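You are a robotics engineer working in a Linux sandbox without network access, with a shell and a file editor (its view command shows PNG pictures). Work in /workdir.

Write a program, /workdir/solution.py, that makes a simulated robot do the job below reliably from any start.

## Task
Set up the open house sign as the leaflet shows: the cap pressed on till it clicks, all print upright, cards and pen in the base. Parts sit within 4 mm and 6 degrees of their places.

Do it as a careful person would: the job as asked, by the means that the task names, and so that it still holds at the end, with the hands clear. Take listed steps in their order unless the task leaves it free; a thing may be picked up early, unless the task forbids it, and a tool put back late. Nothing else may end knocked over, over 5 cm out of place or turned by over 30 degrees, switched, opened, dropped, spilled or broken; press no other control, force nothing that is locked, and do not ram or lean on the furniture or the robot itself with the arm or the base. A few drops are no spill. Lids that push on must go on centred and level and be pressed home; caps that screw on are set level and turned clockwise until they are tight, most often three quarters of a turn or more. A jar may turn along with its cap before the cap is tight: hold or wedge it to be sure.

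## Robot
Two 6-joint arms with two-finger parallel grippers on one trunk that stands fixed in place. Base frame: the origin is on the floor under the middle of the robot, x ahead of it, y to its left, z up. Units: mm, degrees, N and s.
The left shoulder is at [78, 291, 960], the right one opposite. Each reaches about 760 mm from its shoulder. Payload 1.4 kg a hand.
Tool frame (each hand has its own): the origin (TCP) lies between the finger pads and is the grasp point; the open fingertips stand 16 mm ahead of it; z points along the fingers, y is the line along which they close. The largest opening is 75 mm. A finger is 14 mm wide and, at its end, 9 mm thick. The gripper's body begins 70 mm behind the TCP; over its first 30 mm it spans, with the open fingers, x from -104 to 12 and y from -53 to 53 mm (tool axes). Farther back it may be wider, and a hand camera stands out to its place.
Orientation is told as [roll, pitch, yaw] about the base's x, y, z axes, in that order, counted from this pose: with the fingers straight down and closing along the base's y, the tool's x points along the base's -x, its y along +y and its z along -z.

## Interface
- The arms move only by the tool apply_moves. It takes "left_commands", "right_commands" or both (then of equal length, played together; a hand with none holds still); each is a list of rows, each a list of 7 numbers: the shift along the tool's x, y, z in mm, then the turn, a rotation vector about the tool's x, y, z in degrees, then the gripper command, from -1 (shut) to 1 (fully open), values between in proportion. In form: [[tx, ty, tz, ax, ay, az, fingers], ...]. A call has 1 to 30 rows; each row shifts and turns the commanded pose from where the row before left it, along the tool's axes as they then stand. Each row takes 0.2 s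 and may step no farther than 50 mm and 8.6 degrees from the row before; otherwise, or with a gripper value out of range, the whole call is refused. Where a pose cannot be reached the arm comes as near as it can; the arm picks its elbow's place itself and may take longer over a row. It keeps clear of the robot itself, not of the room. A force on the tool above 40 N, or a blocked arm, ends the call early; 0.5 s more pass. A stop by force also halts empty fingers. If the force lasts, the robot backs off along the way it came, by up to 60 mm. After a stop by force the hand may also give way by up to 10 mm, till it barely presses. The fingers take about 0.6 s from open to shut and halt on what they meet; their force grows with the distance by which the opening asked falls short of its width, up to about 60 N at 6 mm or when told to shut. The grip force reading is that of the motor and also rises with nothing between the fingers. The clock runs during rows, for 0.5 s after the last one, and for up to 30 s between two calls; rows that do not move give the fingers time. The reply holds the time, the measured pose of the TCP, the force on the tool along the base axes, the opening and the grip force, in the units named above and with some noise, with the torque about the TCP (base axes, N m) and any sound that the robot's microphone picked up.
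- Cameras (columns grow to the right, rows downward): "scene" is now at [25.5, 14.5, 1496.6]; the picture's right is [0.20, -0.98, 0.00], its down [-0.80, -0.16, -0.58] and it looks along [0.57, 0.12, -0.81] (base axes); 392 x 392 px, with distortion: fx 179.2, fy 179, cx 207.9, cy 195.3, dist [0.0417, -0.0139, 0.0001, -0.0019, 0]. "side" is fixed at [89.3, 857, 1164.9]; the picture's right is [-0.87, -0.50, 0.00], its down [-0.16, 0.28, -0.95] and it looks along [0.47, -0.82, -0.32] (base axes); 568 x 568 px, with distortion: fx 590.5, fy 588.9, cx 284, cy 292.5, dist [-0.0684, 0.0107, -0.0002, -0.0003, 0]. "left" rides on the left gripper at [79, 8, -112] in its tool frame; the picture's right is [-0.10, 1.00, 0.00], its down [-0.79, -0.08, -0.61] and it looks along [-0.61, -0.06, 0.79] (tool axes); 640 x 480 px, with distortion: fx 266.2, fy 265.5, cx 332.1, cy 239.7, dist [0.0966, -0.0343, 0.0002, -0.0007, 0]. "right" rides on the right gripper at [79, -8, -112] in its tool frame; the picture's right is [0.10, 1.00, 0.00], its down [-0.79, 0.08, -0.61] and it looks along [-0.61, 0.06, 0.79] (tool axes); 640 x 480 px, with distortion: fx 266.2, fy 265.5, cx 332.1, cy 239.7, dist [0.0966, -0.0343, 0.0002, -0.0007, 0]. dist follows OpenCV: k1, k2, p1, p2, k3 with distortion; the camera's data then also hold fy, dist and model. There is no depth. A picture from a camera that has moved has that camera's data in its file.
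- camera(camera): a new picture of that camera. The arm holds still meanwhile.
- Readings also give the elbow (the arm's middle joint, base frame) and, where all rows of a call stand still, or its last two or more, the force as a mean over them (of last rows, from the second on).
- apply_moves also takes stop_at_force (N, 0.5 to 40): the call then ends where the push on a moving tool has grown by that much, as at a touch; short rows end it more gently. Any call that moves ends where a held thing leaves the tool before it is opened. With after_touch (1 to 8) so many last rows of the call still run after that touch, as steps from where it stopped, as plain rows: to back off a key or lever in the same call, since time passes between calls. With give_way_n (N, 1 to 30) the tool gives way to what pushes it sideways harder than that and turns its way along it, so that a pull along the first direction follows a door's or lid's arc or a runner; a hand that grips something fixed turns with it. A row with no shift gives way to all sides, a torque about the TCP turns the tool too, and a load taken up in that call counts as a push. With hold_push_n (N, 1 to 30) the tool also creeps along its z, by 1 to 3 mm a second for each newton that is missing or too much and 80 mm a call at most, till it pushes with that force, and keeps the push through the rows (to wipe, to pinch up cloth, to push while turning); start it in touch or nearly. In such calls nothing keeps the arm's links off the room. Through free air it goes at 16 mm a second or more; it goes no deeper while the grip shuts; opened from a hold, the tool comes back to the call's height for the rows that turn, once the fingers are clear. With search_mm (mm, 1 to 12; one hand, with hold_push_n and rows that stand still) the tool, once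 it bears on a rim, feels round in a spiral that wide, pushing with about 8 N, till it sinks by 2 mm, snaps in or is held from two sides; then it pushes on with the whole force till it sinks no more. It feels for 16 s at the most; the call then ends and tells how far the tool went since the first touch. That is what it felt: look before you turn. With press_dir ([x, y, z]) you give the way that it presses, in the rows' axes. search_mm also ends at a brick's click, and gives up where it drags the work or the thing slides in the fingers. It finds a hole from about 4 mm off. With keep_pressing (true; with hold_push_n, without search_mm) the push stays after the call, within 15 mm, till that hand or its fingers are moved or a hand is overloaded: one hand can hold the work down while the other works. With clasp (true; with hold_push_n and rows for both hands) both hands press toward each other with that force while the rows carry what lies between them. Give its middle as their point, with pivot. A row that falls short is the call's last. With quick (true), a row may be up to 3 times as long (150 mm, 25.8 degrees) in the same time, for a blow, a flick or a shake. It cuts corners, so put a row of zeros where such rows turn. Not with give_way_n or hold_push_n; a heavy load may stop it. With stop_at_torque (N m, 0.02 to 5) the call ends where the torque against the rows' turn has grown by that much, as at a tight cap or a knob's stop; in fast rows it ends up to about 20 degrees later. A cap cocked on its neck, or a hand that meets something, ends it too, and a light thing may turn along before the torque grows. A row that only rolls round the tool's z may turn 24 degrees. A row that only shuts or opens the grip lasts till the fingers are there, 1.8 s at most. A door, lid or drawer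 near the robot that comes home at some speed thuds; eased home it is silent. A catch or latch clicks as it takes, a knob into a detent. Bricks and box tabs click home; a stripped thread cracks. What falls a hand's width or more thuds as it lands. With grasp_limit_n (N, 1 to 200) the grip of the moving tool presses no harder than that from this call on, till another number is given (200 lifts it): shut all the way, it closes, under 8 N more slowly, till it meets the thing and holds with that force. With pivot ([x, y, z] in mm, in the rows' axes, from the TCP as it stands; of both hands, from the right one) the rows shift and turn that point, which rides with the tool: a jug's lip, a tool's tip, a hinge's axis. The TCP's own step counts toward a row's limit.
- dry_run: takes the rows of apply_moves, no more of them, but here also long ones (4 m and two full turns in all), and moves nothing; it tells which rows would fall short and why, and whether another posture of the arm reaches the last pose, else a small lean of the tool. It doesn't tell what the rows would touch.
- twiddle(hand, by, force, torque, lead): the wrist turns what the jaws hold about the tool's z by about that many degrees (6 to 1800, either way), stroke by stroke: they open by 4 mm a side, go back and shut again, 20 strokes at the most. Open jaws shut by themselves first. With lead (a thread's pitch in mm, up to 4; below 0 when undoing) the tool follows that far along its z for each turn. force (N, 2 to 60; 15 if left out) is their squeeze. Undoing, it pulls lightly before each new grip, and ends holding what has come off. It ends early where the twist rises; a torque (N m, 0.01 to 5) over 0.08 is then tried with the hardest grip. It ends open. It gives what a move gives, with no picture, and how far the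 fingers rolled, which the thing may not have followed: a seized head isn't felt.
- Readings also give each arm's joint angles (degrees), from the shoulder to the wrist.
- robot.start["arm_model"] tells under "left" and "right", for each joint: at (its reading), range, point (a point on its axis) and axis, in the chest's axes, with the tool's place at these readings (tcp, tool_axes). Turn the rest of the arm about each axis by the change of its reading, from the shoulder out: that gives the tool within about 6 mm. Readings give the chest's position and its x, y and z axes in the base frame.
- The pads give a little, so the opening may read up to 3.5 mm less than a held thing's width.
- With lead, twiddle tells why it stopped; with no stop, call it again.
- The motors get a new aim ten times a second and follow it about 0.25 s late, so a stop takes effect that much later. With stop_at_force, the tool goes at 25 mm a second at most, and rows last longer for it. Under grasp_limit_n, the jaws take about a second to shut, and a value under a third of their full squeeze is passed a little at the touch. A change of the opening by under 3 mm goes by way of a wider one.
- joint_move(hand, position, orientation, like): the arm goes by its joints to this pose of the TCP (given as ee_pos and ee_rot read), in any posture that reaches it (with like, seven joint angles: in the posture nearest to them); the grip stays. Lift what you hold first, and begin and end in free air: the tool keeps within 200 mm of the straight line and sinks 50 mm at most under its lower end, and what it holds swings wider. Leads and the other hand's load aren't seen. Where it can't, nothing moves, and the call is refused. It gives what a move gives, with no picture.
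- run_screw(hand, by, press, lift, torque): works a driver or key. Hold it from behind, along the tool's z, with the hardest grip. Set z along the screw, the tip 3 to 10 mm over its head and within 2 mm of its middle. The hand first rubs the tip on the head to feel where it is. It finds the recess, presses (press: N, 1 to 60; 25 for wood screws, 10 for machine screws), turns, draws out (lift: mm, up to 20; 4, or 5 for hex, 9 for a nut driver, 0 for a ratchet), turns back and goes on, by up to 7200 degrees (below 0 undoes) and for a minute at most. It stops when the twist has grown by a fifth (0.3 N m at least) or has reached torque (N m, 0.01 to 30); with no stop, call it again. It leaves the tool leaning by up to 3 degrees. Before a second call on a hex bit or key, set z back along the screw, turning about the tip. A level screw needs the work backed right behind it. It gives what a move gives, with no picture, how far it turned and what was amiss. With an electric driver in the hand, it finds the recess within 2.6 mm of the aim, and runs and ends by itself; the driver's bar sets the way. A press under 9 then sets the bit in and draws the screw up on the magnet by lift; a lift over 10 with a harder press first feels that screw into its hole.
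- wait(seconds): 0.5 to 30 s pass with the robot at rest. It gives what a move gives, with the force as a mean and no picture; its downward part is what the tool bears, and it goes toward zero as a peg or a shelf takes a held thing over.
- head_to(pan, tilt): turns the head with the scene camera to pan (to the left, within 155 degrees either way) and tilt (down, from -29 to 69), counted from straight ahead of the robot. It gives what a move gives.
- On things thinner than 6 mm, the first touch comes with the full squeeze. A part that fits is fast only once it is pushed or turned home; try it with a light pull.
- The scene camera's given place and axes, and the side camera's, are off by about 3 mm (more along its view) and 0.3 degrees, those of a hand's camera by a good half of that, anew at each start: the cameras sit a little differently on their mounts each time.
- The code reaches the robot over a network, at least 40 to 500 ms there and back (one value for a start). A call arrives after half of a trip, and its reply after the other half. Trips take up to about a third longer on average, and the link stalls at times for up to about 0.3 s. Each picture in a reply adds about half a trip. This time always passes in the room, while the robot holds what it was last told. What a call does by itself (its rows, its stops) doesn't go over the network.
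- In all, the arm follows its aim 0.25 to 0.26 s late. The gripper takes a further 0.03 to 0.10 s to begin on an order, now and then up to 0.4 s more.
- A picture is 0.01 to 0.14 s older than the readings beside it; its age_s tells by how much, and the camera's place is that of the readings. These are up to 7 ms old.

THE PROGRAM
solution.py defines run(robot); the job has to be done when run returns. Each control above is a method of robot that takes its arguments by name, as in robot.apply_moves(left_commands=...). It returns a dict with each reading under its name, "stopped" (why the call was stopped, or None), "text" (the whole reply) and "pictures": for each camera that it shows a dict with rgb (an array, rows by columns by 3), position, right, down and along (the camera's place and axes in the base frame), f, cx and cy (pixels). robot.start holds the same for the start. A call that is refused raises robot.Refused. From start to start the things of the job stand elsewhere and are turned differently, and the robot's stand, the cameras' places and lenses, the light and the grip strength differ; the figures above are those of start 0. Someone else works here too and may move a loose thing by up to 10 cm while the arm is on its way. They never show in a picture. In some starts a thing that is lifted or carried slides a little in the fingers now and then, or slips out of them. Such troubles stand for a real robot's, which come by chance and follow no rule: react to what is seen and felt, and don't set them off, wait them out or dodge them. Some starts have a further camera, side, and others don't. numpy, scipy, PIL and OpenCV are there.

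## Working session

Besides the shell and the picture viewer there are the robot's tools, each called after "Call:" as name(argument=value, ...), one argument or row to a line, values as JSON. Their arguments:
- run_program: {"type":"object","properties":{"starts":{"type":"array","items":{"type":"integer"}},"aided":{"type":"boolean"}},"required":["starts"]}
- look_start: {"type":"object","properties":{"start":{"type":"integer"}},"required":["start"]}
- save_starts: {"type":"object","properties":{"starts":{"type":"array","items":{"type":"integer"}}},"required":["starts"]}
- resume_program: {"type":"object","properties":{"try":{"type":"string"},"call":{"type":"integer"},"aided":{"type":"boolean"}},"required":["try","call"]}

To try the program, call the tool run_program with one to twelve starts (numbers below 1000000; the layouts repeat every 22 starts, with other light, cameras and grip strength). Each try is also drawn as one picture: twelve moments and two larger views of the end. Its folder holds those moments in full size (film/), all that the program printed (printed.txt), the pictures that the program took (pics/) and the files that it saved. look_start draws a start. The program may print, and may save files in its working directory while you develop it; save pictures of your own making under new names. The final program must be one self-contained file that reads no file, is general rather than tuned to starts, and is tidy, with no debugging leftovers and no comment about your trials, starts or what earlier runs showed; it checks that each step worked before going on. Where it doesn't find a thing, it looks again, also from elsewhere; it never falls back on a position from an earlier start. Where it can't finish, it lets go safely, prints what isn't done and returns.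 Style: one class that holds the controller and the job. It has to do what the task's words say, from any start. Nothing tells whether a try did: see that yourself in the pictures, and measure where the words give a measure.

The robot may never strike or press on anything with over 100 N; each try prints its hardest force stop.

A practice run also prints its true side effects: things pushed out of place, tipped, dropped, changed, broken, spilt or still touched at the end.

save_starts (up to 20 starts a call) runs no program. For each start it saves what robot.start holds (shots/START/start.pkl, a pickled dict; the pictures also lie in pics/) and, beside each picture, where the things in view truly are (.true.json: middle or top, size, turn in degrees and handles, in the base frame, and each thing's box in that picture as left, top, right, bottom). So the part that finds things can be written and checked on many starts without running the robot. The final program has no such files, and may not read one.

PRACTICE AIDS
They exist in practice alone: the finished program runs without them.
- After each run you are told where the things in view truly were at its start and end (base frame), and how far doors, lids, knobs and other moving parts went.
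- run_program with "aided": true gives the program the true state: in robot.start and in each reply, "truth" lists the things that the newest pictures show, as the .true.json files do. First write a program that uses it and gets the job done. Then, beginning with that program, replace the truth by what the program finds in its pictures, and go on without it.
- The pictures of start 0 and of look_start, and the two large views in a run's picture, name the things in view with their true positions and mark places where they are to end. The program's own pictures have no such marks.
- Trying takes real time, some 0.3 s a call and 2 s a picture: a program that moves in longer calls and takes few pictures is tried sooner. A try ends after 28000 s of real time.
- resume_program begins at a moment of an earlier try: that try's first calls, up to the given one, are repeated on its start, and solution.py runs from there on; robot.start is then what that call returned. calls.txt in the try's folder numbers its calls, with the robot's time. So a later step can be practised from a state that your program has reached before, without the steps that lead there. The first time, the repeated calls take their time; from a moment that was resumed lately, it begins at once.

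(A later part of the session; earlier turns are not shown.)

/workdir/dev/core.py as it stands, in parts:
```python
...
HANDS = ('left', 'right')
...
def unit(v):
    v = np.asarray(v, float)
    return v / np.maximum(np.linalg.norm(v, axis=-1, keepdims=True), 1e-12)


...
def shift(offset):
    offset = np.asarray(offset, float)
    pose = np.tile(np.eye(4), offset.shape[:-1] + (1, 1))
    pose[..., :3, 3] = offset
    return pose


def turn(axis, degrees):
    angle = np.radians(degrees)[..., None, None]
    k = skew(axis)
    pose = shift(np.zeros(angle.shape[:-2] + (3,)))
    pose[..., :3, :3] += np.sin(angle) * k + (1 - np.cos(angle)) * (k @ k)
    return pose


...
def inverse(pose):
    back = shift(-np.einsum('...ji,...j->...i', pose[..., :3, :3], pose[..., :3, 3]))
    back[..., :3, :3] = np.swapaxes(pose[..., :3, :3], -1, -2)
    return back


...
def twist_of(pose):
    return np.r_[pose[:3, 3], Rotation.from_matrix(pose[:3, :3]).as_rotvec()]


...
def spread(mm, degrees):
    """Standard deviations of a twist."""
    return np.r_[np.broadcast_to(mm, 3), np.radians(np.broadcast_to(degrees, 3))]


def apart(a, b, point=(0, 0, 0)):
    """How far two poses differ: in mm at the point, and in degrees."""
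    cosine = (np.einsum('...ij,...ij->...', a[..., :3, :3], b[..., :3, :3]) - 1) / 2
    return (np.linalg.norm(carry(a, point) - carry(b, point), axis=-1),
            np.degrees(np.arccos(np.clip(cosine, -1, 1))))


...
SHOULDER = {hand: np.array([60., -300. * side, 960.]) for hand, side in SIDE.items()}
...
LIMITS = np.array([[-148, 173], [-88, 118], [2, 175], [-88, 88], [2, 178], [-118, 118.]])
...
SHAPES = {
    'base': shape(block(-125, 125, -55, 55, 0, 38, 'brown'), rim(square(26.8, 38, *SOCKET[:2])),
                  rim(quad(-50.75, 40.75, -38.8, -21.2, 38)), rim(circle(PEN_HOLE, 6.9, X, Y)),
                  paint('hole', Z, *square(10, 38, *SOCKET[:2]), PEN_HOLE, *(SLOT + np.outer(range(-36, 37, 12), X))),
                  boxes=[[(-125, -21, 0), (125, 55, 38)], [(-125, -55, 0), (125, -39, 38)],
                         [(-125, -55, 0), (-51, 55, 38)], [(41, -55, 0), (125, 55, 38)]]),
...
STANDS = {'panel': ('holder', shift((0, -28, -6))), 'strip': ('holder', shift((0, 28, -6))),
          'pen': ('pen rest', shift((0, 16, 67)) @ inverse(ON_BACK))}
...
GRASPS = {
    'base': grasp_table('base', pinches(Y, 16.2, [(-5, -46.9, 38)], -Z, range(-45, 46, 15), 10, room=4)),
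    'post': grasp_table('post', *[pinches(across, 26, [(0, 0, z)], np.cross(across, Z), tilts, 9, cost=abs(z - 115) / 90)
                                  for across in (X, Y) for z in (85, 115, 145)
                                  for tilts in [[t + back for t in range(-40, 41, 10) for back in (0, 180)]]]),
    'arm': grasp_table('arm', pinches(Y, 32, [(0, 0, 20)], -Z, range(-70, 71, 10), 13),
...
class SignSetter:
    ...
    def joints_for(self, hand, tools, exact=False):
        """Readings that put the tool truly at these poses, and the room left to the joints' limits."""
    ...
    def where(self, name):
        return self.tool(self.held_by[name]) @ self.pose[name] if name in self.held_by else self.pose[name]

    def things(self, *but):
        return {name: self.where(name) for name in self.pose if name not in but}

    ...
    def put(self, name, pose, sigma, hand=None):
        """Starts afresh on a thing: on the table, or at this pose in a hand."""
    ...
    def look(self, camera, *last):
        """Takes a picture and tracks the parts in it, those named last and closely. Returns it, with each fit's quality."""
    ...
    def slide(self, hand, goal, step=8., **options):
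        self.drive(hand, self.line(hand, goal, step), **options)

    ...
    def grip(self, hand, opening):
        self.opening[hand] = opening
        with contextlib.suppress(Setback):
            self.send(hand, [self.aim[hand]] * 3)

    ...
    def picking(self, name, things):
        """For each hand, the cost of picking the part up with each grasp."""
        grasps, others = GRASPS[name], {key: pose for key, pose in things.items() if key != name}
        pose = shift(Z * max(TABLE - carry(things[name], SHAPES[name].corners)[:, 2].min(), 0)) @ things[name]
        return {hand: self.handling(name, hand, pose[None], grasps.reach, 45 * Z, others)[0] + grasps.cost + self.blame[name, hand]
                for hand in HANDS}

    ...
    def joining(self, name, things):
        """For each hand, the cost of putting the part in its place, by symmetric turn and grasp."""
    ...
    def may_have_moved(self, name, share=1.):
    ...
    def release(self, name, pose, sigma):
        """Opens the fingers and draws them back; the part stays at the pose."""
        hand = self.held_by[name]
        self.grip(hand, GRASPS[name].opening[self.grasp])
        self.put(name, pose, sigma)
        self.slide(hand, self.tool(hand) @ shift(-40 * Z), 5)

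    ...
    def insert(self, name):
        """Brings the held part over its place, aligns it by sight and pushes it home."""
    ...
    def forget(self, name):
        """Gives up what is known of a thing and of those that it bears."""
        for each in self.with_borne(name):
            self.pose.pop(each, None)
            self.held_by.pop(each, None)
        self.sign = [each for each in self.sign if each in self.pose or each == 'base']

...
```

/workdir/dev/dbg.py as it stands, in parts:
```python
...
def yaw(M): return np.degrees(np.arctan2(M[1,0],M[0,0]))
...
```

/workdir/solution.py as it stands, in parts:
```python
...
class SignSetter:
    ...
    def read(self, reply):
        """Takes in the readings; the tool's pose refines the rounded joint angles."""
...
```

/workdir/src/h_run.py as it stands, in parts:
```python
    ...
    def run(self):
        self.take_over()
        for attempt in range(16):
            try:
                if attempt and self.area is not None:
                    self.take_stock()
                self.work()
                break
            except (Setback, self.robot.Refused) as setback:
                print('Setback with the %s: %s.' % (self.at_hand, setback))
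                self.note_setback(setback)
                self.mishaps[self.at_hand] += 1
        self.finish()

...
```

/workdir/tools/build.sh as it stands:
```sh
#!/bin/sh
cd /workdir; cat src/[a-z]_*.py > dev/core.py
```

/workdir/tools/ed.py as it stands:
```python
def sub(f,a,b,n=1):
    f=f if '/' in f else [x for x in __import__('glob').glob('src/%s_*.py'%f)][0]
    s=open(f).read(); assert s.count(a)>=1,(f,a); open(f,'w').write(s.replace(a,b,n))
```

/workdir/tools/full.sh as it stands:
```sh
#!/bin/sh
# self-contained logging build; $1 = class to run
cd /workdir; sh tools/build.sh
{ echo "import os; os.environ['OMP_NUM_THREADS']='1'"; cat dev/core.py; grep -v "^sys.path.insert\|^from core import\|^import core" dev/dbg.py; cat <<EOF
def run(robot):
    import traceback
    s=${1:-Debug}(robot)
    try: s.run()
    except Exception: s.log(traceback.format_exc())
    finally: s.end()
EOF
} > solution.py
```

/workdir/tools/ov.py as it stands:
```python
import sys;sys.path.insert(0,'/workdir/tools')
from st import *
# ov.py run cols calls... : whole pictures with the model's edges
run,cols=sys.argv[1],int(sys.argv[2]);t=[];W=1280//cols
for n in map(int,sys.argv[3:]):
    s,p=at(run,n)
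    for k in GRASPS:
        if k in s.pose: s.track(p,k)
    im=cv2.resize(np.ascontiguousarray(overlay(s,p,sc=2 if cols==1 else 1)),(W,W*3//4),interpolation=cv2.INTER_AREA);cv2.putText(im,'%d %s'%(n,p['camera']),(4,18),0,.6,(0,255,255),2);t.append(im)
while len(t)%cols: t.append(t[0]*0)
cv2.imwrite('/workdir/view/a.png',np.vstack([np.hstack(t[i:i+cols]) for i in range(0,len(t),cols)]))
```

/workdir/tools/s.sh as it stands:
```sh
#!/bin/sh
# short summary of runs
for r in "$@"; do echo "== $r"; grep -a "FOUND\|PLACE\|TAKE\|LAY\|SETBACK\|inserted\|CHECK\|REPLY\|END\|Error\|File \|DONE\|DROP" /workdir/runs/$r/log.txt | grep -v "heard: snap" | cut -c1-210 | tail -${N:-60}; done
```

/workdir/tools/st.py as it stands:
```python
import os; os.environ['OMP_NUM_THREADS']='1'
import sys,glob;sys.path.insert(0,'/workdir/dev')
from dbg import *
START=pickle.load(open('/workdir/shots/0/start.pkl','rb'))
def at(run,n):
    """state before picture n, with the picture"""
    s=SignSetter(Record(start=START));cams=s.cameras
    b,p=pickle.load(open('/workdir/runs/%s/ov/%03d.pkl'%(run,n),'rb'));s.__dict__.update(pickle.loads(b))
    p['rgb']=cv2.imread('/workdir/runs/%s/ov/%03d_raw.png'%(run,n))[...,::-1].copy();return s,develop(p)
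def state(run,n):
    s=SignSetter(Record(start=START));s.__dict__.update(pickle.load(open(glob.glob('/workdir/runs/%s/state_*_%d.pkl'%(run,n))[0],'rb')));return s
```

```bash
cd /workdir; awk -F'[][]' '$2>=23 && $2<=153' runs/035_start301/log.txt | cut -c1-170 | grep -v "SAVED" | head -120
```

```text
[23] look scene  ~ bas 0.99
[23] find panel 0.41(551,-57,-88) 0.04(555,-15,-92) 0.04(568,-96,-5) 0.03(572,-99,-88) 0.02(604,-113,-18) 0.02(568,-8,-57)
[23] tracked panel 0.94 0.92 0.00 0.72 0.97 0.91 0.91 0.90 0.91
[23] find leaflet 0.59(668,185,-89) 0.22(675,309,-91) 0.12(668,74,-89) 0.02(504,-255,-110) 0.02(557,-71,-123) 0.01(926,787,-107)
[23] tracked leaflet 1.00 0.95 1.00 0.00 0.00 0.73 0.78 0.88 1.00
[23] find post 0.49(357,375,-86) 0.24(354,374,93) 0.20(303,370,93) 0.15(613,547,-51) 0.10(421,379,-86) 0.10(711,383,-89)
[23] tracked post 0.68 0.93 0.74 0.78 0.00 0.00 0.00 0.90 0.86
[23] find arm 0.45(610,545,39) 0.17(599,92,89) 0.16(603,552,-141) 0.11(590,116,-93) 0.09(601,151,87) 0.08(608,226,91)
[23] tracked arm 0.00 0.82 0.83 0.97 0.00 0.00 0.00 0.00 0.92
[23] find cards 0.49(288,-3,-65) 0.49(288,-3,114) 0.13(476,838,1) 0.12(475,840,-176) 0.05(720,0,0) 0.04(720,0,179)
[23] tracked cards 0.89 0.00 0.00 0.00 0.58 0.00 0.76 0.93 0.90
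[23] find strip 0.36(496,-58,-88) 0.13(495,-90,-88) 0.09(469,730,-154) 0.07(497,-132,-88) 0.06(490,-10,-88) 0.00(559,-139,-6)
[23] tracked strip 0.79 0.00 0.00 0.00 0.67 0.80 0.00 0.71 0.00
[23] find pen 0.46(300,-110,-68) 0.20(322,-101,111) 0.09(268,-123,-67) 0.08(266,-123,112) 0.00(360,868,128) 0.00(245,728,147)
[23] tracked pen 1.00 0.00 0.00 0.00 0.71 0.00 0.79 0.83 0.00
[23] find cap 0.58(424,643,57) 0.56(424,643,-123) 0.47(424,643,-33) 0.45(424,643,146) 0.05(428,638,-169) 0.03(428,638,10)
[23] tracked cap 0.00 0.00 0.00 0.86 0.00 0.00 0.00 0.00 0.00
[23] FOUND bas[-1.  4.  0.] pos[-2.  4.  0.] arm[-2.  6. -0.] cap[-4.  5.  0.] pan[1. 4. 1.] str[ 1.  3. -2.] car[ 0.  3. -0.] pen[ 2.  2. -1.] [[[444.0, 732.0, 740.0], [
[23] PLACE [419.5 222.2] -146 57
[23] DONE base
[23] TAKE post left 74
[25] look left post 0.25[-40.3 -50.2   0. ] ~ bas 1.00
[26] look left post 0.59[-44.    0.1   0. ] ~ bas 1.00
[28] look left post 0.72[-44.7  -0.3   0.7] ~ bas 1.00
[30] look left post 0.76[-44.4  -0.3   0.6] ~ bas 1.00
[31] grip left 0 -> 24.9 50.3
[33] look left post 0.72[-43.9  -0.9   0.8] ~ bas 1.00 cap 0.67
[33] in hand [-1.1 -0.2 -0.3 -0.1 -0.1 -0. ] width 24.9 lag [-0.4 -2.5 -0.5  1.1  1.   0.6]
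[33] INSERT post
[37] look left post 0.68[ -8.    1.6 -40.5] ~ 
[39] watch right from [ 103.  -377.9  187.9] doubt 3.70
[40] look right base 0.99[-1.1  4.8 -0. ] post 0.34[ -7.9   2.2 -41. ] ~ arm 0.71 pan 0.48
[40]    offset 54.6 [-2.7 -2.7  0. ] [-0.1  0.3  0.4] doubt 2.65
[41] watch right from [ -47.6 -398.6  169.7] doubt 2.85
[42] look right base 0.92[-1.   4.1 -0. ] post 0.50[ -8.    2.3 -40.7] ~ arm 0.48 pan 0.49
[42]    offset 53.9 [-2.8 -3.5  0. ] [-0.2  0.3  0.3] doubt 2.60
[43] watch right from [  14.8 -380.   203.7] doubt 2.80
[44] look right base 0.99[-0.9  4.2  0. ] post 0.42[ -8.3   2.2 -41.2] ~ arm 0.65 pan 0.45
[44]    offset 53.4 [-2.4 -3.7  0. ] [-0.2  0.3  0.3] doubt 2.58
[44] SETBACK post its place is not to be seen ['work', 'bring', 'bring', 'insert', 'insert']
[45] grip right 75.0 -> 74.7 0.0
[46] look left post 0.68[ -8.    2.5 -40.5] ~ 
[47] look left base 0.00[-0.9  4.2  0. ] ~ pos 0.71
[49] watch right from [ -64.7 -262.7  316.3] doubt 2.09
[50] look right base 0.82[-0.3  4.2  0. ] ~ pos 0.57 pan 0.88 car 0.78
[51] look left post 0.74[ -7.4   2.7 -41. ] ~ 
[51] INSERT post
[53] look left post 0.74[ -6.9   2.1 -41.6] ~ 
[55] watch right from [   9.4 -366.6  183.5] doubt 3.66
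[56] look right base 0.98[-0.9  4.3  0.1] post 0.47[ -6.7   2.5 -41.9] ~ arm 0.66 cap 0.90
[56]    offset 51.5 [-0.3 -1.1  0. ] [-0.2 -0.2 -0.2] doubt 2.48
[57] watch right from [ -85.5 -368.9  184.4] doubt 2.65
[58] look right base 0.96[-0.8  4.2  0.1] post 0.48[ -7.2   2.4 -42.3] ~ arm 0.70 cap 0.84 car 0.68
[58]    offset 51.2 [ 0.2 -1.4  0. ] [-0.3 -0.2 -0.2] doubt 2.44
[60] watch right from [ 131.  -290.2  205.8] doubt 2.61
[61] look right base 0.99[-0.9  4.1  0.1] post 0.41[ -7.4   2.2 -42.1] ~ arm 0.77 cap 0.81 car 1.00
[61]    offset 50.5 [ 0.5 -1.8  0. ] [-0.4 -0.3 -0.3] doubt 2.41
[61] SETBACK post its place is not to be seen ['work', 'bring', 'bring', 'insert', 'insert']
[62] grip right 75.0 -> 74.7 0.1
[63] look left post 0.68[ -7.3   3.3 -41.9] ~ 
[66] look right  ~ bas 0.90 pos 0.64 arm 0.74 pan 0.78 str 0.62 car 0.75 pen 0.74
[68] look right  ~ pan 0.78 str 0.75
[70] look right  ~ bas 0.80 pos 0.59 pan 0.94 str 0.83
[72] look right  ~ bas 0.88 str 0.89 car 1.00 pen 0.88
[72] INSERT post
[75] look left post 0.80[ -1.2   4.  -30.1] ~ 
[76] watch right from [ -76.1 -267.3  287.3] doubt 3.29
[77] look right base 0.80[-1.9  3.8 -0. ] post 0.61[-2.2  5.4 -5.8] ~ arm 0.55 str 0.74
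[77]    offset 77.9 [-2.1 -3.8  0. ] [-1.1  0.7 -0.1] doubt 2.90
[79] watch right from [  51.8 -325.8  208.8] doubt 3.63
[80] look right base 0.98[-1.2  4.  -0.1] post 0.81[-2.   4.8  0.4] ~ arm 0.81 car 0.95
[80]    offset 84.1 [5.2 0.7 0. ] [ 0.6 -1.6 -0.1] doubt 0.53
[82] look left base 0.00[-1.2  4.  -0.1] post 0.96[-1.8  5.  -0.5] ~ 
[82]    offset 41.2 [-0.3  1.3  0. ] [ 0.4  0.  -0.2] doubt 0.72
[83] look right base 0.94[-1.2  4.  -0.1] post 0.88[-2.   5.3 -0.2] ~ arm 0.79 car 1.00
[83]    offset 41.5 [-0.4  0.9  0. ] [ 0.4  0.1 -0.1] doubt 0.47
[85] settle left 2 miss [-0.1 -0.5 -0.9 -0.2  0.   0.1]
[86] look left base 0.00[-1.2  4.  -0.1] post 1.00[-2.4  5.2  0.1] ~ 
[86]    offset 38.8 [0.2 0.6 0. ] [ 0.3 -0.  -0.1] doubt 0.49
[87] look right base 0.96[-1.2  4.1 -0.1] post 0.86[-2.3  5.4  0.2] ~ arm 0.74 car 1.00
[87]    offset 38.8 [0.  0.6 0. ] [ 0.3 -0.  -0.2] doubt 0.40
[88] push post F -1 along 33.1 [0.2 0.  0. ] [ 0.  -0.1 -0.2] lag [ 0.4  1.   0.4 -2.1  1.1 -0.5]
[89] push post F -1 along 27.0 [-0.1 -0.9  0. ] [-0.3 -0.  -0.1] lag [ 0.4  1.   0.4 -2.2  1.  -0.2]
[90] push post F -1 along 20.0 [-0.5 -1.2  0. ] [-0.2  0.1  0. ] lag [ 0.4  0.7  0.3 -1.8  0.9  1.1]
[91] push post F -1 along 13.2 [-0.3 -1.   0. ] [-0.1  0.1  0.1] lag [ 0.3  0.7  0.3 -1.7  0.8  1.5]
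[92] push post F -1 along 8.0 [-0.2 -0.9  0. ] [-0.   0.1  0. ] lag [ 0.3  1.2  0.2 -2.2  0.8  1.4]
[93] push post F -1 along 9.1 [-0.3 -1.   0. ] [-0.3  0.6  0.1] lag [ 0.2  2.2  0.2 -2.8  0.5  2.1]
[94] push post F 0 along 9.0 [-0.9 -0.3  0. ] [-0.1  0.6  0. ] lag [-0.9  0.8  0.2  2.4 -2.2  3.1]
[95] push post F 2 along 8.8 [-0.9 -0.8  0. ] [-0.4  0.5 -0. ] lag [-0.6  2.4  0.8 -0.4 -1.5  0.5]
[96] push post F 4 along 8.6 [-0.9 -0.2  0. ] [-0.6  0.4 -0. ] lag [-0.6  3.   1.4  0.8 -2.   0.5]
[97] push post F 6 along 8.8 [-1.1  0.1  0. ] [-0.5  0.4 -0.1] lag [-0.6  3.6  1.8  2.6 -2.4  0.6]
[98] push post F 8 along 8.5 [-1.4  0.6  0. ] [-0.4  0.3 -0.2] lag [-0.5  4.2  2.2  4.2 -2.7  0.5]
[99] look left base 0.98[-1.5  4.4 -0.1] post 0.95[-2.   3.7 -0.5] ~ arm 0.91
[99]    offset 7.1 [-0.2  0.3  0. ] [-0.7  0.4 -0.1] doubt 1.40
[100] look right base 0.91[-1.4  4.3 -0.1] post 0.79[-1.8  3.9 -0.3] ~ arm 0.72 car 1.00
[100]    offset 7.3 [0.  0.3 0. ] [-0.7  0.1 -0.1] doubt 0.39
[101] push post F -1 along 8.1 [-0.1  0.1  0. ] [-0.6  0.3  0. ] lag [-0.5  2.6  0.5 -3.4 -1.   0.5]
[102] push post F 0 along 8.2 [-0.5  0.4  0. ] [-0.5  0.3 -0.1] lag [-1.2  0.9  0.5  2.5 -2.1  3.2]
[103] push post F 2 along 8.7 [-0.3  0.5  0. ] [-0.2  0.5 -0.1] lag [-0.7  2.5  0.8 -0.6 -1.6  0.3]
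[104] push post F 4 along 8.3 [-0.3  0.4  0. ] [-0.5  0.4 -0.1] lag [-0.7  3.   1.4  0.9 -2.   0.4]
[105] push post F 6 along 7.9 [-0.5  0.5  0. ] [-0.6  0.4 -0.2] lag [-0.7  3.6  1.8  2.6 -2.4  0.5]
[106] push post F 8 along 7.9 [-0.6  0.7  0. ] [-0.6  0.3 -0.2] lag [-0.6  4.3  2.3  3.9 -2.7  0.5]
[107] look left base 0.95[-2.6  4.5 -0.1] post 0.96[-0.9  4.1 -0.7] ~ arm 0.97
[107]    offset 8.0 [0.2 0.4 0. ] [-0.8 -0.4 -0.2] doubt 1.41
[108] look right base 0.93[-2.3  4.6 -0.1] post 0.79[-1.6  3.8 -0.7] ~ arm 0.71 car 1.00
[108]    offset 7.9 [-0.1  0.4  0. ] [-0.7  0.2 -0.3] doubt 0.39
[110] look left base 0.00[-2.3  4.5 -0.1] post 0.86[-2.9  4.4  0.2] ~ 
[110]    offset 33.9 [ 2.2 -1.5  0. ] [-0.4 -0.3  0.1] doubt 1.41
[111] look right base 0.92[-2.6  4.3 -0.1] post 0.82[-2.4  4.7  0.5] ~ arm 0.70 car 0.95
[111]    offset 34.2 [ 1.  -1.7  0. ] [-0.4 -0.3  0.3] doubt 0.44
[112] settle left 1 miss [-0.4 -0.4  0.2 -0.2  0.1 -0.1]
[113] look left base 0.00[-2.6  4.3 -0.1] post 0.95[-2.9  4.2  0.6] ~ 
[113]    offset 35.3 [0.5 0.6 0. ] [ 0.4 -0.1  0.3] doubt 0.48
[114] look right base 0.97[-2.5  4.3 -0.1] post 0.86[-2.7  4.4 -0.2] ~ arm 0.71 car 1.00
[114]    offset 35.5 [0.2 0.6 0. ] [ 0.4 -0.1  0.3] doubt 0.38
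[115] push post F -1 along 30.4 [-0.2 -0.1  0. ] [0.2 0.  0.3] lag [-0.4  1.1  0.3 -2.4 -0.8  0.7]
[116] push post F -1 along 24.2 [-0.  -0.2  0. ] [ 0.2 -0.   0.3] lag [-0.4  1.1  0.3 -2.4 -0.8  0.6]
[117] push post F -1 along 17.1 [ 0.  -0.3  0. ] [ 0.2 -0.1  0.4] lag [-0.4  0.9  0.3 -2.4 -0.8  0.5]
[118] push post F -1 along 10.4 [-0.2 -0.3  0. ] [ 0.3 -0.1  0.4] lag [-0.3  1.   0.2 -2.3 -0.7  0.4]
[119] push post F -1 along 7.4 [ 0.3 -0.1  0. ] [ 0.3 -0.1  0.3] lag [-0.4  1.8  0.2 -3.1 -0.7  0.5]
```

```bash
cd /workdir; awk -F'[][]' '$2>=221 && $2<=248' runs/035_start307/log.txt | cut -c1-190 | grep -v "SAVED"; grep -a -n "out of reach" runs/035_start304/log.txt | cut -c1-150; grep -a "tracked holder" runs/0{28,29,30,31,32,35}*/log.txt | cut -c1-100
```

```text
[221] look left panel 0.93[ 1.7 -0.4  1.3] ~ bas 0.95 pos 1.00 arm 0.82
[221] inserted panel TRUE [ 2.   0.8 -3.8] yaw 0 tilt 2 [ 1.2 -0.1  0.1 -0.4  0.1 -0.3]
[221] DONE panel real 730 sim 504
[221] TAKE strip left 95
[221] route left False None 0.0s
[227] look left  ~ str 0.98 car 0.88 pen 0.97
[228] look scene  ~ bas 0.93 pos 0.72 arm 0.69 cap 0.89 pan 0.76 car 0.96 pen 0.86
[230] look left strip 0.86[ 1.7 -2.5 -0.5] ~ car 0.91 pen 0.90
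[232] look left strip 0.95[ 1.7 -2.1 -0.5] ~ car 0.91 pen 0.86
[234] look left strip 0.94[ 1.8 -2.1 -0.5] ~ car 0.97 pen 0.89
[237] settle left 3 miss [-0.1 -0.2  0.3  0.   0.2  0.1]
[238] grip left 0 -> 2.7 54.1
[238] SETBACK strip the way is out of reach ['work', 'bring', 'bring', 'take', 'take', 'draw_out', 'slide', 'line']
[239] grip right 51.9 -> 52.1 0.0
[240] look left strip 0.96[ 2.6 -1.6 -0.2] ~ car 0.97 pen 0.79
[241] look left base 0.00[ 1.1 -0.4  0.1] ~ str 0.96 car 0.95 pen 0.69
[242] watch right from [-111.7 -386.3   73.8] doubt 1.80
[243] look right base 0.87[0.8 0.4 0.1] ~ pos 0.94 arm 0.60 pan 1.00 str 0.89 car 0.58
[244] look left strip 0.87[2.3 0.9 0.8] ~ car 0.93 pen 0.80
[244] INSERT strip
[244] route left True 2 2.4s
[245] DROP strip [549.3  -5.6 806. ]
[246] REPLY apply_moves None ["left hand out of reach, approached as far as the arm can: row 1 (row 1: the arm can't take that pose from this posture; short by 0.0 mm and 4.0 degrees)"] None
[247] grip left 27.7 -> 27.8 0.0
[248] grip left 0 -> 0.0 41.9
[248] SETBACK strip the held thing left the tool ['work', 'bring', 'bring', 'insert', 'insert', 'carry_to', 'travel', 'glide']
530:[650] SETBACK strip the way is out of reach ['work', 'bring', 'bring', 'take', 'take', 'slide', 'line']
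runs/028_start144/log.txt:[263] tracked holder 0.78 -0.73 -1.50 0.00
runs/028_start150/log.txt:[295] tracked holder 0.70 11.88 -1.50 0.00
runs/028_start150/log.txt:[298] tracked holder 0.74 1.72 -5.00 10.00
runs/029_start223/log.txt:[292] tracked holder 0.86 0.40 -1.50 0.00
runs/029_start225/log.txt:[300] tracked holder 0.76 -0.56 -1.50 5.00
runs/029_start229/log.txt:[260] tracked holder 0.79 0.00 -1.50 30.00
runs/029_start237/log.txt:[275] tracked holder 0.77 8.19 -1.50 0.00
runs/029_start240/log.txt:[578] tracked holder 0.77 -0.56 -1.50 0.00
runs/030_start243/log.txt:[256] tracked holder 0.90 -0.14 -1.50 0.00
runs/030_start244/log.txt:[234] tracked holder 0.77 -3.43 -1.50 0.00
runs/030_start246/log.txt:[296] tracked holder 0.77 -1.02 -1.50 0.00
runs/030_start249/log.txt:[390] tracked holder 0.87 -0.43 -1.50 0.00
runs/030_start256/log.txt:[574] tracked holder 0.77 0.46 -1.50 0.00
runs/030_start262/log.txt:[250] tracked holder 0.82 1.31 -1.50 0.00
runs/031_start264/log.txt:[324] tracked holder 0.93 -1.68 -1.50 0.00
runs/031_start270/log.txt:[247] tracked holder 0.72 -0.21 -1.50 0.00
runs/031_start272/log.txt:[282] tracked holder 0.82 -0.75 -1.50 0.00
runs/031_start274/log.txt:[270] tracked holder 0.69 -0.93 -1.50 0.00
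runs/031_start275/log.txt:[300] tracked holder 0.73 -1.66 -1.50 10.00
runs/031_start277/log.txt:[254] tracked holder 0.86 -0.38 -1.50 0.00
runs/032_start282/log.txt:[418] tracked holder 0.72 -3.00 -1.50 0.00
runs/035_start298/log.txt:[334] tracked holder 0.73 -0.34 -1.50 0.00
runs/035_start301/log.txt:[466] tracked holder 0.79 -0.37 -1.50 0.00
runs/035_start302/log.txt:[296] tracked holder 0.87 -0.73 -1.50 0.00
runs/035_start304/log.txt:[708] tracked holder 0.80 0.28 -1.50 0.00
```

```bash
cd /workdir; python3 tools/ov.py 035_start301 2 25 26 28 33
```

```text
(no output)
```

View /workdir/view/a.png

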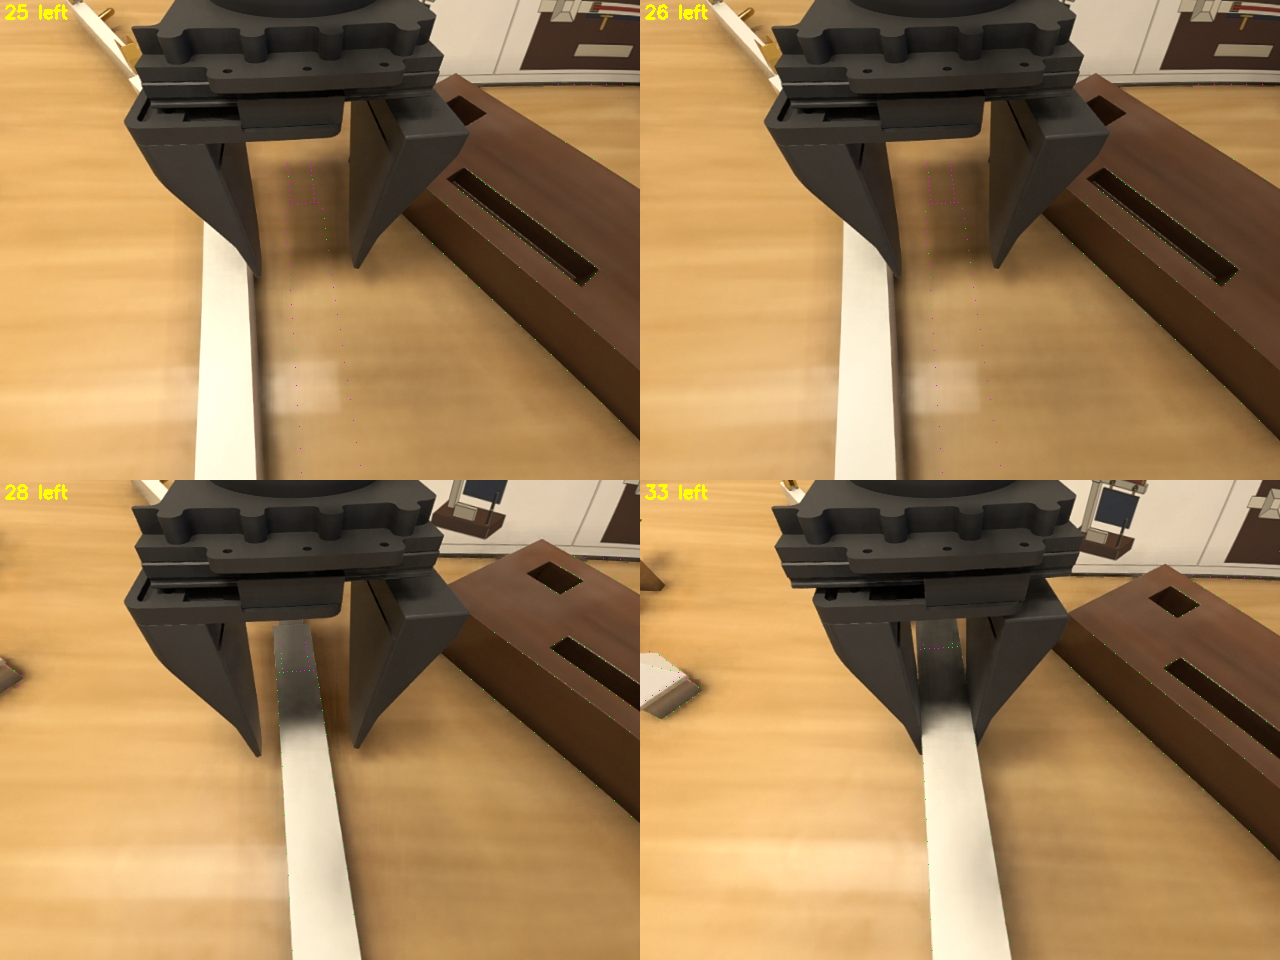

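```bash
cd /workdir; cat > /tmp/t.py <<'E'
import sys;sys.path.insert(0,'/workdir/tools')
from st import *
s=state('035_start307',238)
h='left';print(s.q[h],LIMITS.T,s.grasp,s.where('strip')[:3,3],yaw(s.where('strip')))
G=GRASPS['strip'];print(twist_of(inverse(G.grip[s.grasp])@G.reach[s.grasp])/spread(1,1),G.grip[s.grasp].round(2))
stood=s.where('strip')
s0,p=at('035_start307',234);stood=s0.where('strip')
drags = shift(np.outer(range(0, 36, 5), unit((SHOULDER[h] - stood[:3, 3]) * (1, 1, 0))))
for lean in (-1.5,-5,2,-8):
    up=stood @ turn(X, lean) @ inverse(s.pose['strip'])
    print(lean,s.joints_for(h,drags@up)[1],s.joints_for(h,shift(24*Z)@drags@up)[1],s.joints_for(h,up)[0])
print(twist_of(inverse(stood)@s.where('strip'))/spread(1,1))
P=s0.picking('strip',s0.things());J=s0.joining('strip',s0.things('strip'))
for hh in HANDS:
    i=np.argsort(P[hh])[:6];print(hh,i,P[hh][i],J[hh].min(0)[i])
E
python3 /tmp/t.py
```

```text
[ 28.2  69.1  42.8  54.5  60.9 -79.3] [[-148.  -88.    2.  -88.    2. -118.]
 [ 173.  118.  175.   88.  178.  118.]] 95 [544.2 -17.9 746.4] -110.83451668862301
[  0.1  -1.3   0.1 -10.4   0.    6. ] [[-0.9  0.   0.5 -3.5]
 [ 0.   1.   0.   0. ]
 [-0.5  0.  -0.9 40.1]
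 [ 0.   0.   0.   1. ]]
-1.5 [-20.6 -18.1 -15.7 -13.2 -10.8  -8.3  -5.9  -3.4] [-22.2 -19.8 -17.3 -14.9 -12.4 -10.   -7.6  -5.1] [ 27.7  83.2  14.   82.3  59.3 -80.3]
-5 [-29.  -26.6 -24.1 -21.7 -19.2 -16.8 -14.3 -11.9] [-30.6 -28.1 -25.7 -23.3 -20.8 -18.4 -16.  -13.5] [ 27.6  83.4  14.   85.6  58.9 -80.5]
2 [-12.1  -9.6  -7.2  -4.7  -2.3   0.2   2.6   5.1] [-13.7 -11.3  -8.9  -6.4  -4.   -1.5   0.9   3.3] [ 27.9  83.   14.   78.9  59.7 -80.1]
-8 [-36.2 -33.8 -31.3 -28.9 -26.4 -23.9 -21.5 -19. ] [-37.7 -35.3 -32.8 -30.4 -28.  -25.5 -23.1 -20.6] [ 27.5  83.7  14.   88.4  58.6 -80.7]
[-0.1  4.7  0.8 11.1 -0.   0.5]
left [159  95  27  35  47 175] [ 8.6  8.9 11.7 12.5 14.  16.2] [inf 2.3 1.9 inf inf inf]
right [136 196 128 204  64 137] [1.7 1.8 1.9 1.9 2.4 2.7] [inf inf inf inf inf inf]
```

```bash
cd /workdir; cat > /tmp/e.py <<'E'
import sys;sys.path.insert(0,'tools')
from ed import sub
sub('g','''        """Makes sure by sight of where a part is; if it has shifted, it is sought round there."""
        for share in (0, 3):
            self.may_have_moved(name, share)
            qualities = [self.look(camera, name)['quality'][name] for camera in cameras]
''','''        """Makes sure by sight of where a part is. If it has shifted, it is sought round there; if far, it is given up."""
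        before = self.where(name)
        for share in (0, 3):
            self.may_have_moved(name, share)
            qualities = [self.look(camera, name)['quality'][name] for camera in cameras]
            if name not in self.held_by and apart(before, self.where(name), SHAPES[name].centre)[0] > 12:
                self.forget(name)
                break
''')
sub('d','cost + lean / 4))','cost + lean ** 2 / 12))')
sub('g','''        Where the arm cannot hold it upright, it draws the holder a little nearer.
        """
        drags = shift(np.outer(range(0, 36, 5), unit((SHOULDER[hand] - stood[:3, 3]) * (1, 1, 0))))
        in_slot = STANDS['strip'][1]
        for lean in (-1.5, -5, 2, -8):
            upright = stood @ turn(X, lean) @ inverse(self.pose['strip'])
            room = self.joints_for(hand, shift(24 * Z) @ drags @ upright)[1]
            drag = drags[np.minimum(room, 1).argmax()]
            self.slide(hand, drag @ upright, 3, learn=False)
            self.slide(hand, shift(24 * Z) @ drag @ upright, 3, learn=False)
            self.put('holder', drag @ stood @ in_slot, 0)
''','''        Where the arm cannot hold it so, it draws the holder a little nearer and, failing that, lets the strip lean.
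        """
        nearer = unit((SHOULDER[hand] - stood[:3, 3]) * (1, 1, 0))
        in_slot = STANDS['strip'][1]
        more, drags = np.array(list(itertools.product(range(0, 21, 2), range(0, 36, 5))), float).T
        places = shift(np.outer(drags, nearer)) @ stood
        for lean in (-1.5, -5, 2, -8):
            tools = places @ turn(X, lean + more) @ inverse(self.pose['strip'])
            best = np.minimum(self.joints_for(hand, shift(24 * Z) @ tools)[1], 1).argmax()
            for height in (0, 24):
                with contextlib.suppress(Setback):
                    self.slide(hand, shift(height * Z) @ tools[best], 3, learn=False)
            self.put('holder', places[best] @ in_slot, 0)
''')
sub('g','lean, np.linalg.norm(drag[:3, 3])))','lean, more[best], drags[best]))')
sub('g','''        self.slide(hand, drag @ upright, 3, learn=False)
        self.release('strip', drag @ stood, spread(3, 2))''','''        self.slide(hand, tools[best], 3, learn=False)
        self.release('strip', places[best], spread(3, 2))''')
E
python3 /tmp/e.py; sh tools/build.sh; N=30 sh tools/s.sh 035_start304 | cut -c1-170; cat tools/feas.py; ls runs/035_start304 | grep -v state
```

```text
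== 035_start304
[516] SETBACK panel the grip missed ['work', 'bring', 'bring', 'take', 'take']
[598] TAKE panel right 44
[644] inserted panel TRUE [ 2.6 -0.3 -3.8] yaw 0 tilt 2 [ 0.6 -0.3  0.4 -1.3 -0.6  0.7]
[644] DONE panel real 2080 sim 2014
[644] TAKE strip right 192
[650] SETBACK strip the way is out of reach ['work', 'bring', 'bring', 'take', 'take', 'slide', 'line']
[658] TAKE strip right 204
[661] SETBACK strip it is not where it was ['work', 'bring', 'bring', 'take', 'take', 'confirm']
[695] TAKE strip right 205
[716] TAKE strip left 16
[756] inserted strip TRUE [ 5.6 -1.  -3. ] yaw 0 tilt 2 [ 0.  -1.8  0.3 -1.3  0.2  0.2]
[756] DONE strip real 2363 sim 2329
[756] TAKE cards right 7
[771] DROP cards [425.4 -46.5 840.4]
[773] SETBACK cards the held thing left the tool ['work', 'bring', 'bring', 'carry_to', 'travel', 'glide']
[795] TAKE cards right 19
[813] TAKE cards left 24
[858] inserted cards TRUE [0.5 0.6 0. ] yaw 0 tilt 0 [ 0.4  0.6  0.8  0.4 -0.1  0.5]
[858] DONE cards real 2589 sim 2579
[858] TAKE pen right 13
[869] DROP pen [ 448.6 -218.   875.5]
[870] REPLY apply_moves None ['heard: thud'] thud
[871] SETBACK pen the held thing left the tool ['work', 'bring', 'bring', 'carry_to', 'travel', 'glide']
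[893] SETBACK pen no way to bring it to its place ['work', 'bring', 'bring', 'first_move']
[914] SETBACK pen no way to bring it to its place ['work', 'bring', 'bring', 'first_move']
[921] SETBACK pen no way to bring it to its place ['work', 'bring', 'bring', 'first_move']
[941] SETBACK pen no way to bring it to its place ['work', 'bring', 'bring', 'first_move']
[947] SETBACK pen no way to bring it to its place ['work', 'bring', 'bring', 'first_move']
[968] SETBACK pen no way to bring it to its place ['work', 'bring', 'bring', 'first_move']
[971] END real 2834 cpu 936 sim 2892
import sys;sys.path.insert(0,'/workdir/tools')
from st import *
# share of random fallen poses from which a part can be picked / brought
rng=np.random.default_rng(0)
for name in sys.argv[1:]:
    res=[];t=time.time()
    for run in ('031_start270','031_start272','031_start274','031_start277'):
        order=['base']+list(JOINS);prev=order[order.index(name)-1]
        f=glob.glob('/workdir/runs/%s/state_done_%s_*.pkl'%(run,prev))[0];s=state(run,int(f[:-4].split('_')[-1]));s.blame={(n,h):0*g.cost for n,g in GRASPS.items() for h in HANDS}
        a=carry(s.where(name),SHAPES[name].centre)[:2];b=s.where('base')[:2,3];k=0
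        ends={h:c.min(0) for h,c in s.joining(name,s.things(name)).items()}
        while k<12:
            xy=a+(b-a)*rng.uniform(0,.8)+rng.normal(size=2)*50;rests=RESTS[name][name in ('panel','strip','pen'):];rest=rests[rng.integers(len(rests))]
            P=shift((*xy,TABLE))@turn(Z,rng.uniform(0,360))@shift(-carry(rest,SHAPES[name].centre)*(1,1,0))@rest
            pts=carry(P,SHAPES[name].points)
            if min(box_distance(carry(inverse(p),pts),SHAPES[o].boxes).min() for o,p in s.things(name).items())<1: continue
            k+=1;s.pose[name]=P;pk=s.picking(name,s.things());can=any(np.isfinite(v).any() for v in pk.values())
            direct=any(np.isfinite(pk[h]+ends[h]).any() for h in HANDS);way=direct
            if can and not direct:
                try: s.first_move(name,pk,ends);way=True
                except Setback: pass
            res.append((can,direct,way))
    print(name,'pick, direct, any way',np.mean(res,0).round(2).tolist(),'%.0fs'%(time.time()-t),flush=True)
calls.txt
film
film.png
log.txt
ov
pics
printed.txt
solution.py
```

```bash
cd /workdir; awk -F'[][]' '$2>=869 && $2<=893' runs/035_start304/log.txt | cut -c1-190 | grep -v "SAVED"; awk -F'[][]' '$2>=644 && $2<=695' runs/035_start304/log.txt | cut -c1-150 | grep -v "SAVED" | head -30; cat > /tmp/t.py <<'E'
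import sys;sys.path.insert(0,'/workdir/tools')
from st import *
s=state('035_start304',893)
print(s.where('pen').round(2),s.where('pen rest').round(2))
P=s.picking('pen',s.things());print({h:np.sort(P[h])[:3] for h in HANDS})
P=s.picking('pen',s.things('pen rest'));print({h:np.sort(P[h])[:3] for h in HANDS})
E
python3 /tmp/t.py; python3 tools/ov.py 035_start304 2 885 887 889 893
```

```text
[869] DROP pen [ 448.6 -218.   875.5]
[870] REPLY apply_moves None ['heard: thud'] thud
[870] grip right 35.4 -> 35.1 0.0
[871] grip right 0 -> 0.1 39.3
[871] SETBACK pen the held thing left the tool ['work', 'bring', 'bring', 'carry_to', 'travel', 'glide']
[872] grip left 44.0 -> 44.1 0.1
[874] grip right 12.1 -> 12.2 0.0
[878] look left  ~ bas 0.84 car 0.93
[880] look left  ~ bas 0.87 pos 0.83 arm 0.75 cap 0.76 pan 0.70 str 0.69 car 1.00
[882] look left  ~ bas 0.84 pos 0.75 arm 0.78 cap 0.56 pan 0.70
[884] look left  ~ bas 0.88
[887] look right  ~ bas 0.99 arm 0.86 pan 0.74 car 1.00
[889] look right  ~ bas 0.95 pos 0.90 arm 0.70 pan 0.86 str 0.90 car 1.00
[891] look right  ~ bas 0.90 pos 0.75 arm 0.67 cap 0.71 pan 0.67 car 1.00
[893] look right  ~ bas 0.93 pos 0.93 car 1.00
[893] find pen 0.62(436,-221,-75) 0.59p(435,-221,-76) 0.58p(435,-221,-76) 0.38p(444,-218,105) 0.35(450,-218,104) 0.26(430,-210,-75) 0.13(478,-211,103) 0.13(402,-230,106)
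[893] tracked pen 0.00 0.00 0.00 0.00 0.92 0.90 0.00 0.73
[893] SETBACK pen no way to bring it to its place ['work', 'bring', 'bring', 'first_move']
[644] look left panel 0.88[1.8 2.3 1.5] ~ arm 0.61 cap 0.34
[644] inserted panel TRUE [ 2.6 -0.3 -3.8] yaw 0 tilt 2 [ 0.6 -0.3  0.4 -1.3 -0.6  0.7]
[644] DONE panel real 2080 sim 2014
[644] TAKE strip right 192
[647] look right strip 0.53[-25.1  10.    5.5] ~ car 0.03 pen 0.35
[648] look right strip 0.62[ -6.2 -10.8   5.5] ~ car 0.05 pen 0.30
[650] look right strip 0.89[-7.3 -9.7  5.6] ~ pen 0.28
[650] SETBACK strip the way is out of reach ['work', 'bring', 'bring', 'take', 'take', 'slide', 'line']
[651] grip left 75.0 -> 74.5 0.0
[652] grip right 32.2 -> 32.1 0.1
[654] watch left from [-23.7 398.2 124.7] doubt 1.97
[655] look left base 0.85[1.9 2.4 0. ] ~ pos 1.00 arm 0.70 pan 0.55
[657] watch right from [ -82.8 -119.9  225.4] doubt 3.54
[658] look right strip 0.71[-3.4 -7.7  7.9] ~ bas 0.98 car 0.06
[658] TAKE strip right 204
[660] look right strip 0.48[-3.4 -7.7  7.9] ~ bas 0.89 pos 0.83 pan 0.73 car 0.16
[661] look right strip 0.45[-3.4 -7.7  7.9] ~ bas 0.91 pos 0.92 pan 0.70 car 0.12
[661] SETBACK strip it is not where it was ['work', 'bring', 'bring', 'take', 'take', 'confirm']
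[662] grip left 75.0 -> 74.5 0.0
[663] grip right 31.8 -> 31.8 0.0
[667] look left  ~ bas 0.79 pan 0.69 str 0.81 car 0.04
[669] look left  ~ bas 0.83 pos 0.85 arm 0.61 cap 0.70 pan 0.49
[671] look left  ~ bas 0.97 pos 0.89 arm 0.60
[673] look left  ~ bas 0.91 pos 0.93 arm 0.64 car 0.17
[676] look right  ~ bas 0.98 pos 1.00 arm 0.79 pan 0.73 car 0.11
[678] look right  ~ bas 0.98 pos 0.94 arm 0.91 pan 0.81 car 0.07 pen 0.50
[680] look right  ~ bas 0.92 pos 0.97 arm 0.82 cap 0.72 pan 0.73 car 0.06 pen 0.58
[682] look right  ~ bas 0.95 pos 1.00 arm 0.98
[683] watch right from [-112.8   58.6  130.2] doubt 3.00
[684] look right cards 0.18[56.5 -2.  -0.3] ~ bas 0.98 pan 0.69
[[   0.2   -0.     1.   372.8]
 [  -1.    -0.     0.2 -237.4]
 [   0.    -1.    -0.   745.4]
 [   0.     0.     0.     1. ]] [[  -0.4    0.9    0.   486.2]
 [  -0.9   -0.4    0.  -262.9]
 [   0.     0.     1.   740. ]
 [   0.     0.     0.     1. ]]
{'left': array([inf, inf, inf]), 'right': array([inf, inf, inf])}
{'left': array([inf, inf, inf]), 'right': array([6.2, 6.9, 8. ])}Traceback (most recent call last):
  File "/workdir/tools/ov.py", line 6, in <module>
    s,p=at(run,n)
        ~~^^^^^^^
  File "/workdir/tools/st.py", line 8, in at
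    b,p=pickle.load(open('/workdir/runs/%s/ov/%03d.pkl'%(run,n),'rb'));s.__dict__.update(pickle.loads(b))
                    ~~~~^^^^^^^^^^^^^^^^^^^^^^^^^^^^^^^^^^^^^^^^^^^^^
FileNotFoundError: [Errno 2] No such file or directory: '/workdir/runs/035_start304/ov/885.pkl'
```

```bash
cd /workdir; sed -i 's/for attempt in range(16):/for attempt in range(20):/' src/h_run.py; sh tools/full.sh; python3 -c "import ast;ast.parse(open('solution.py').read())"; tail -8 solution.py
```

```text
        except (Setback,s.robot.Refused) as e: s.note_setback(e);s.mishaps[s.at_hand]+=1
Debug.recover=recover
def run(robot):
    import traceback
    s=Debug(robot)
    try: s.run()
    except Exception: s.log(traceback.format_exc())
    finally: s.end()
```

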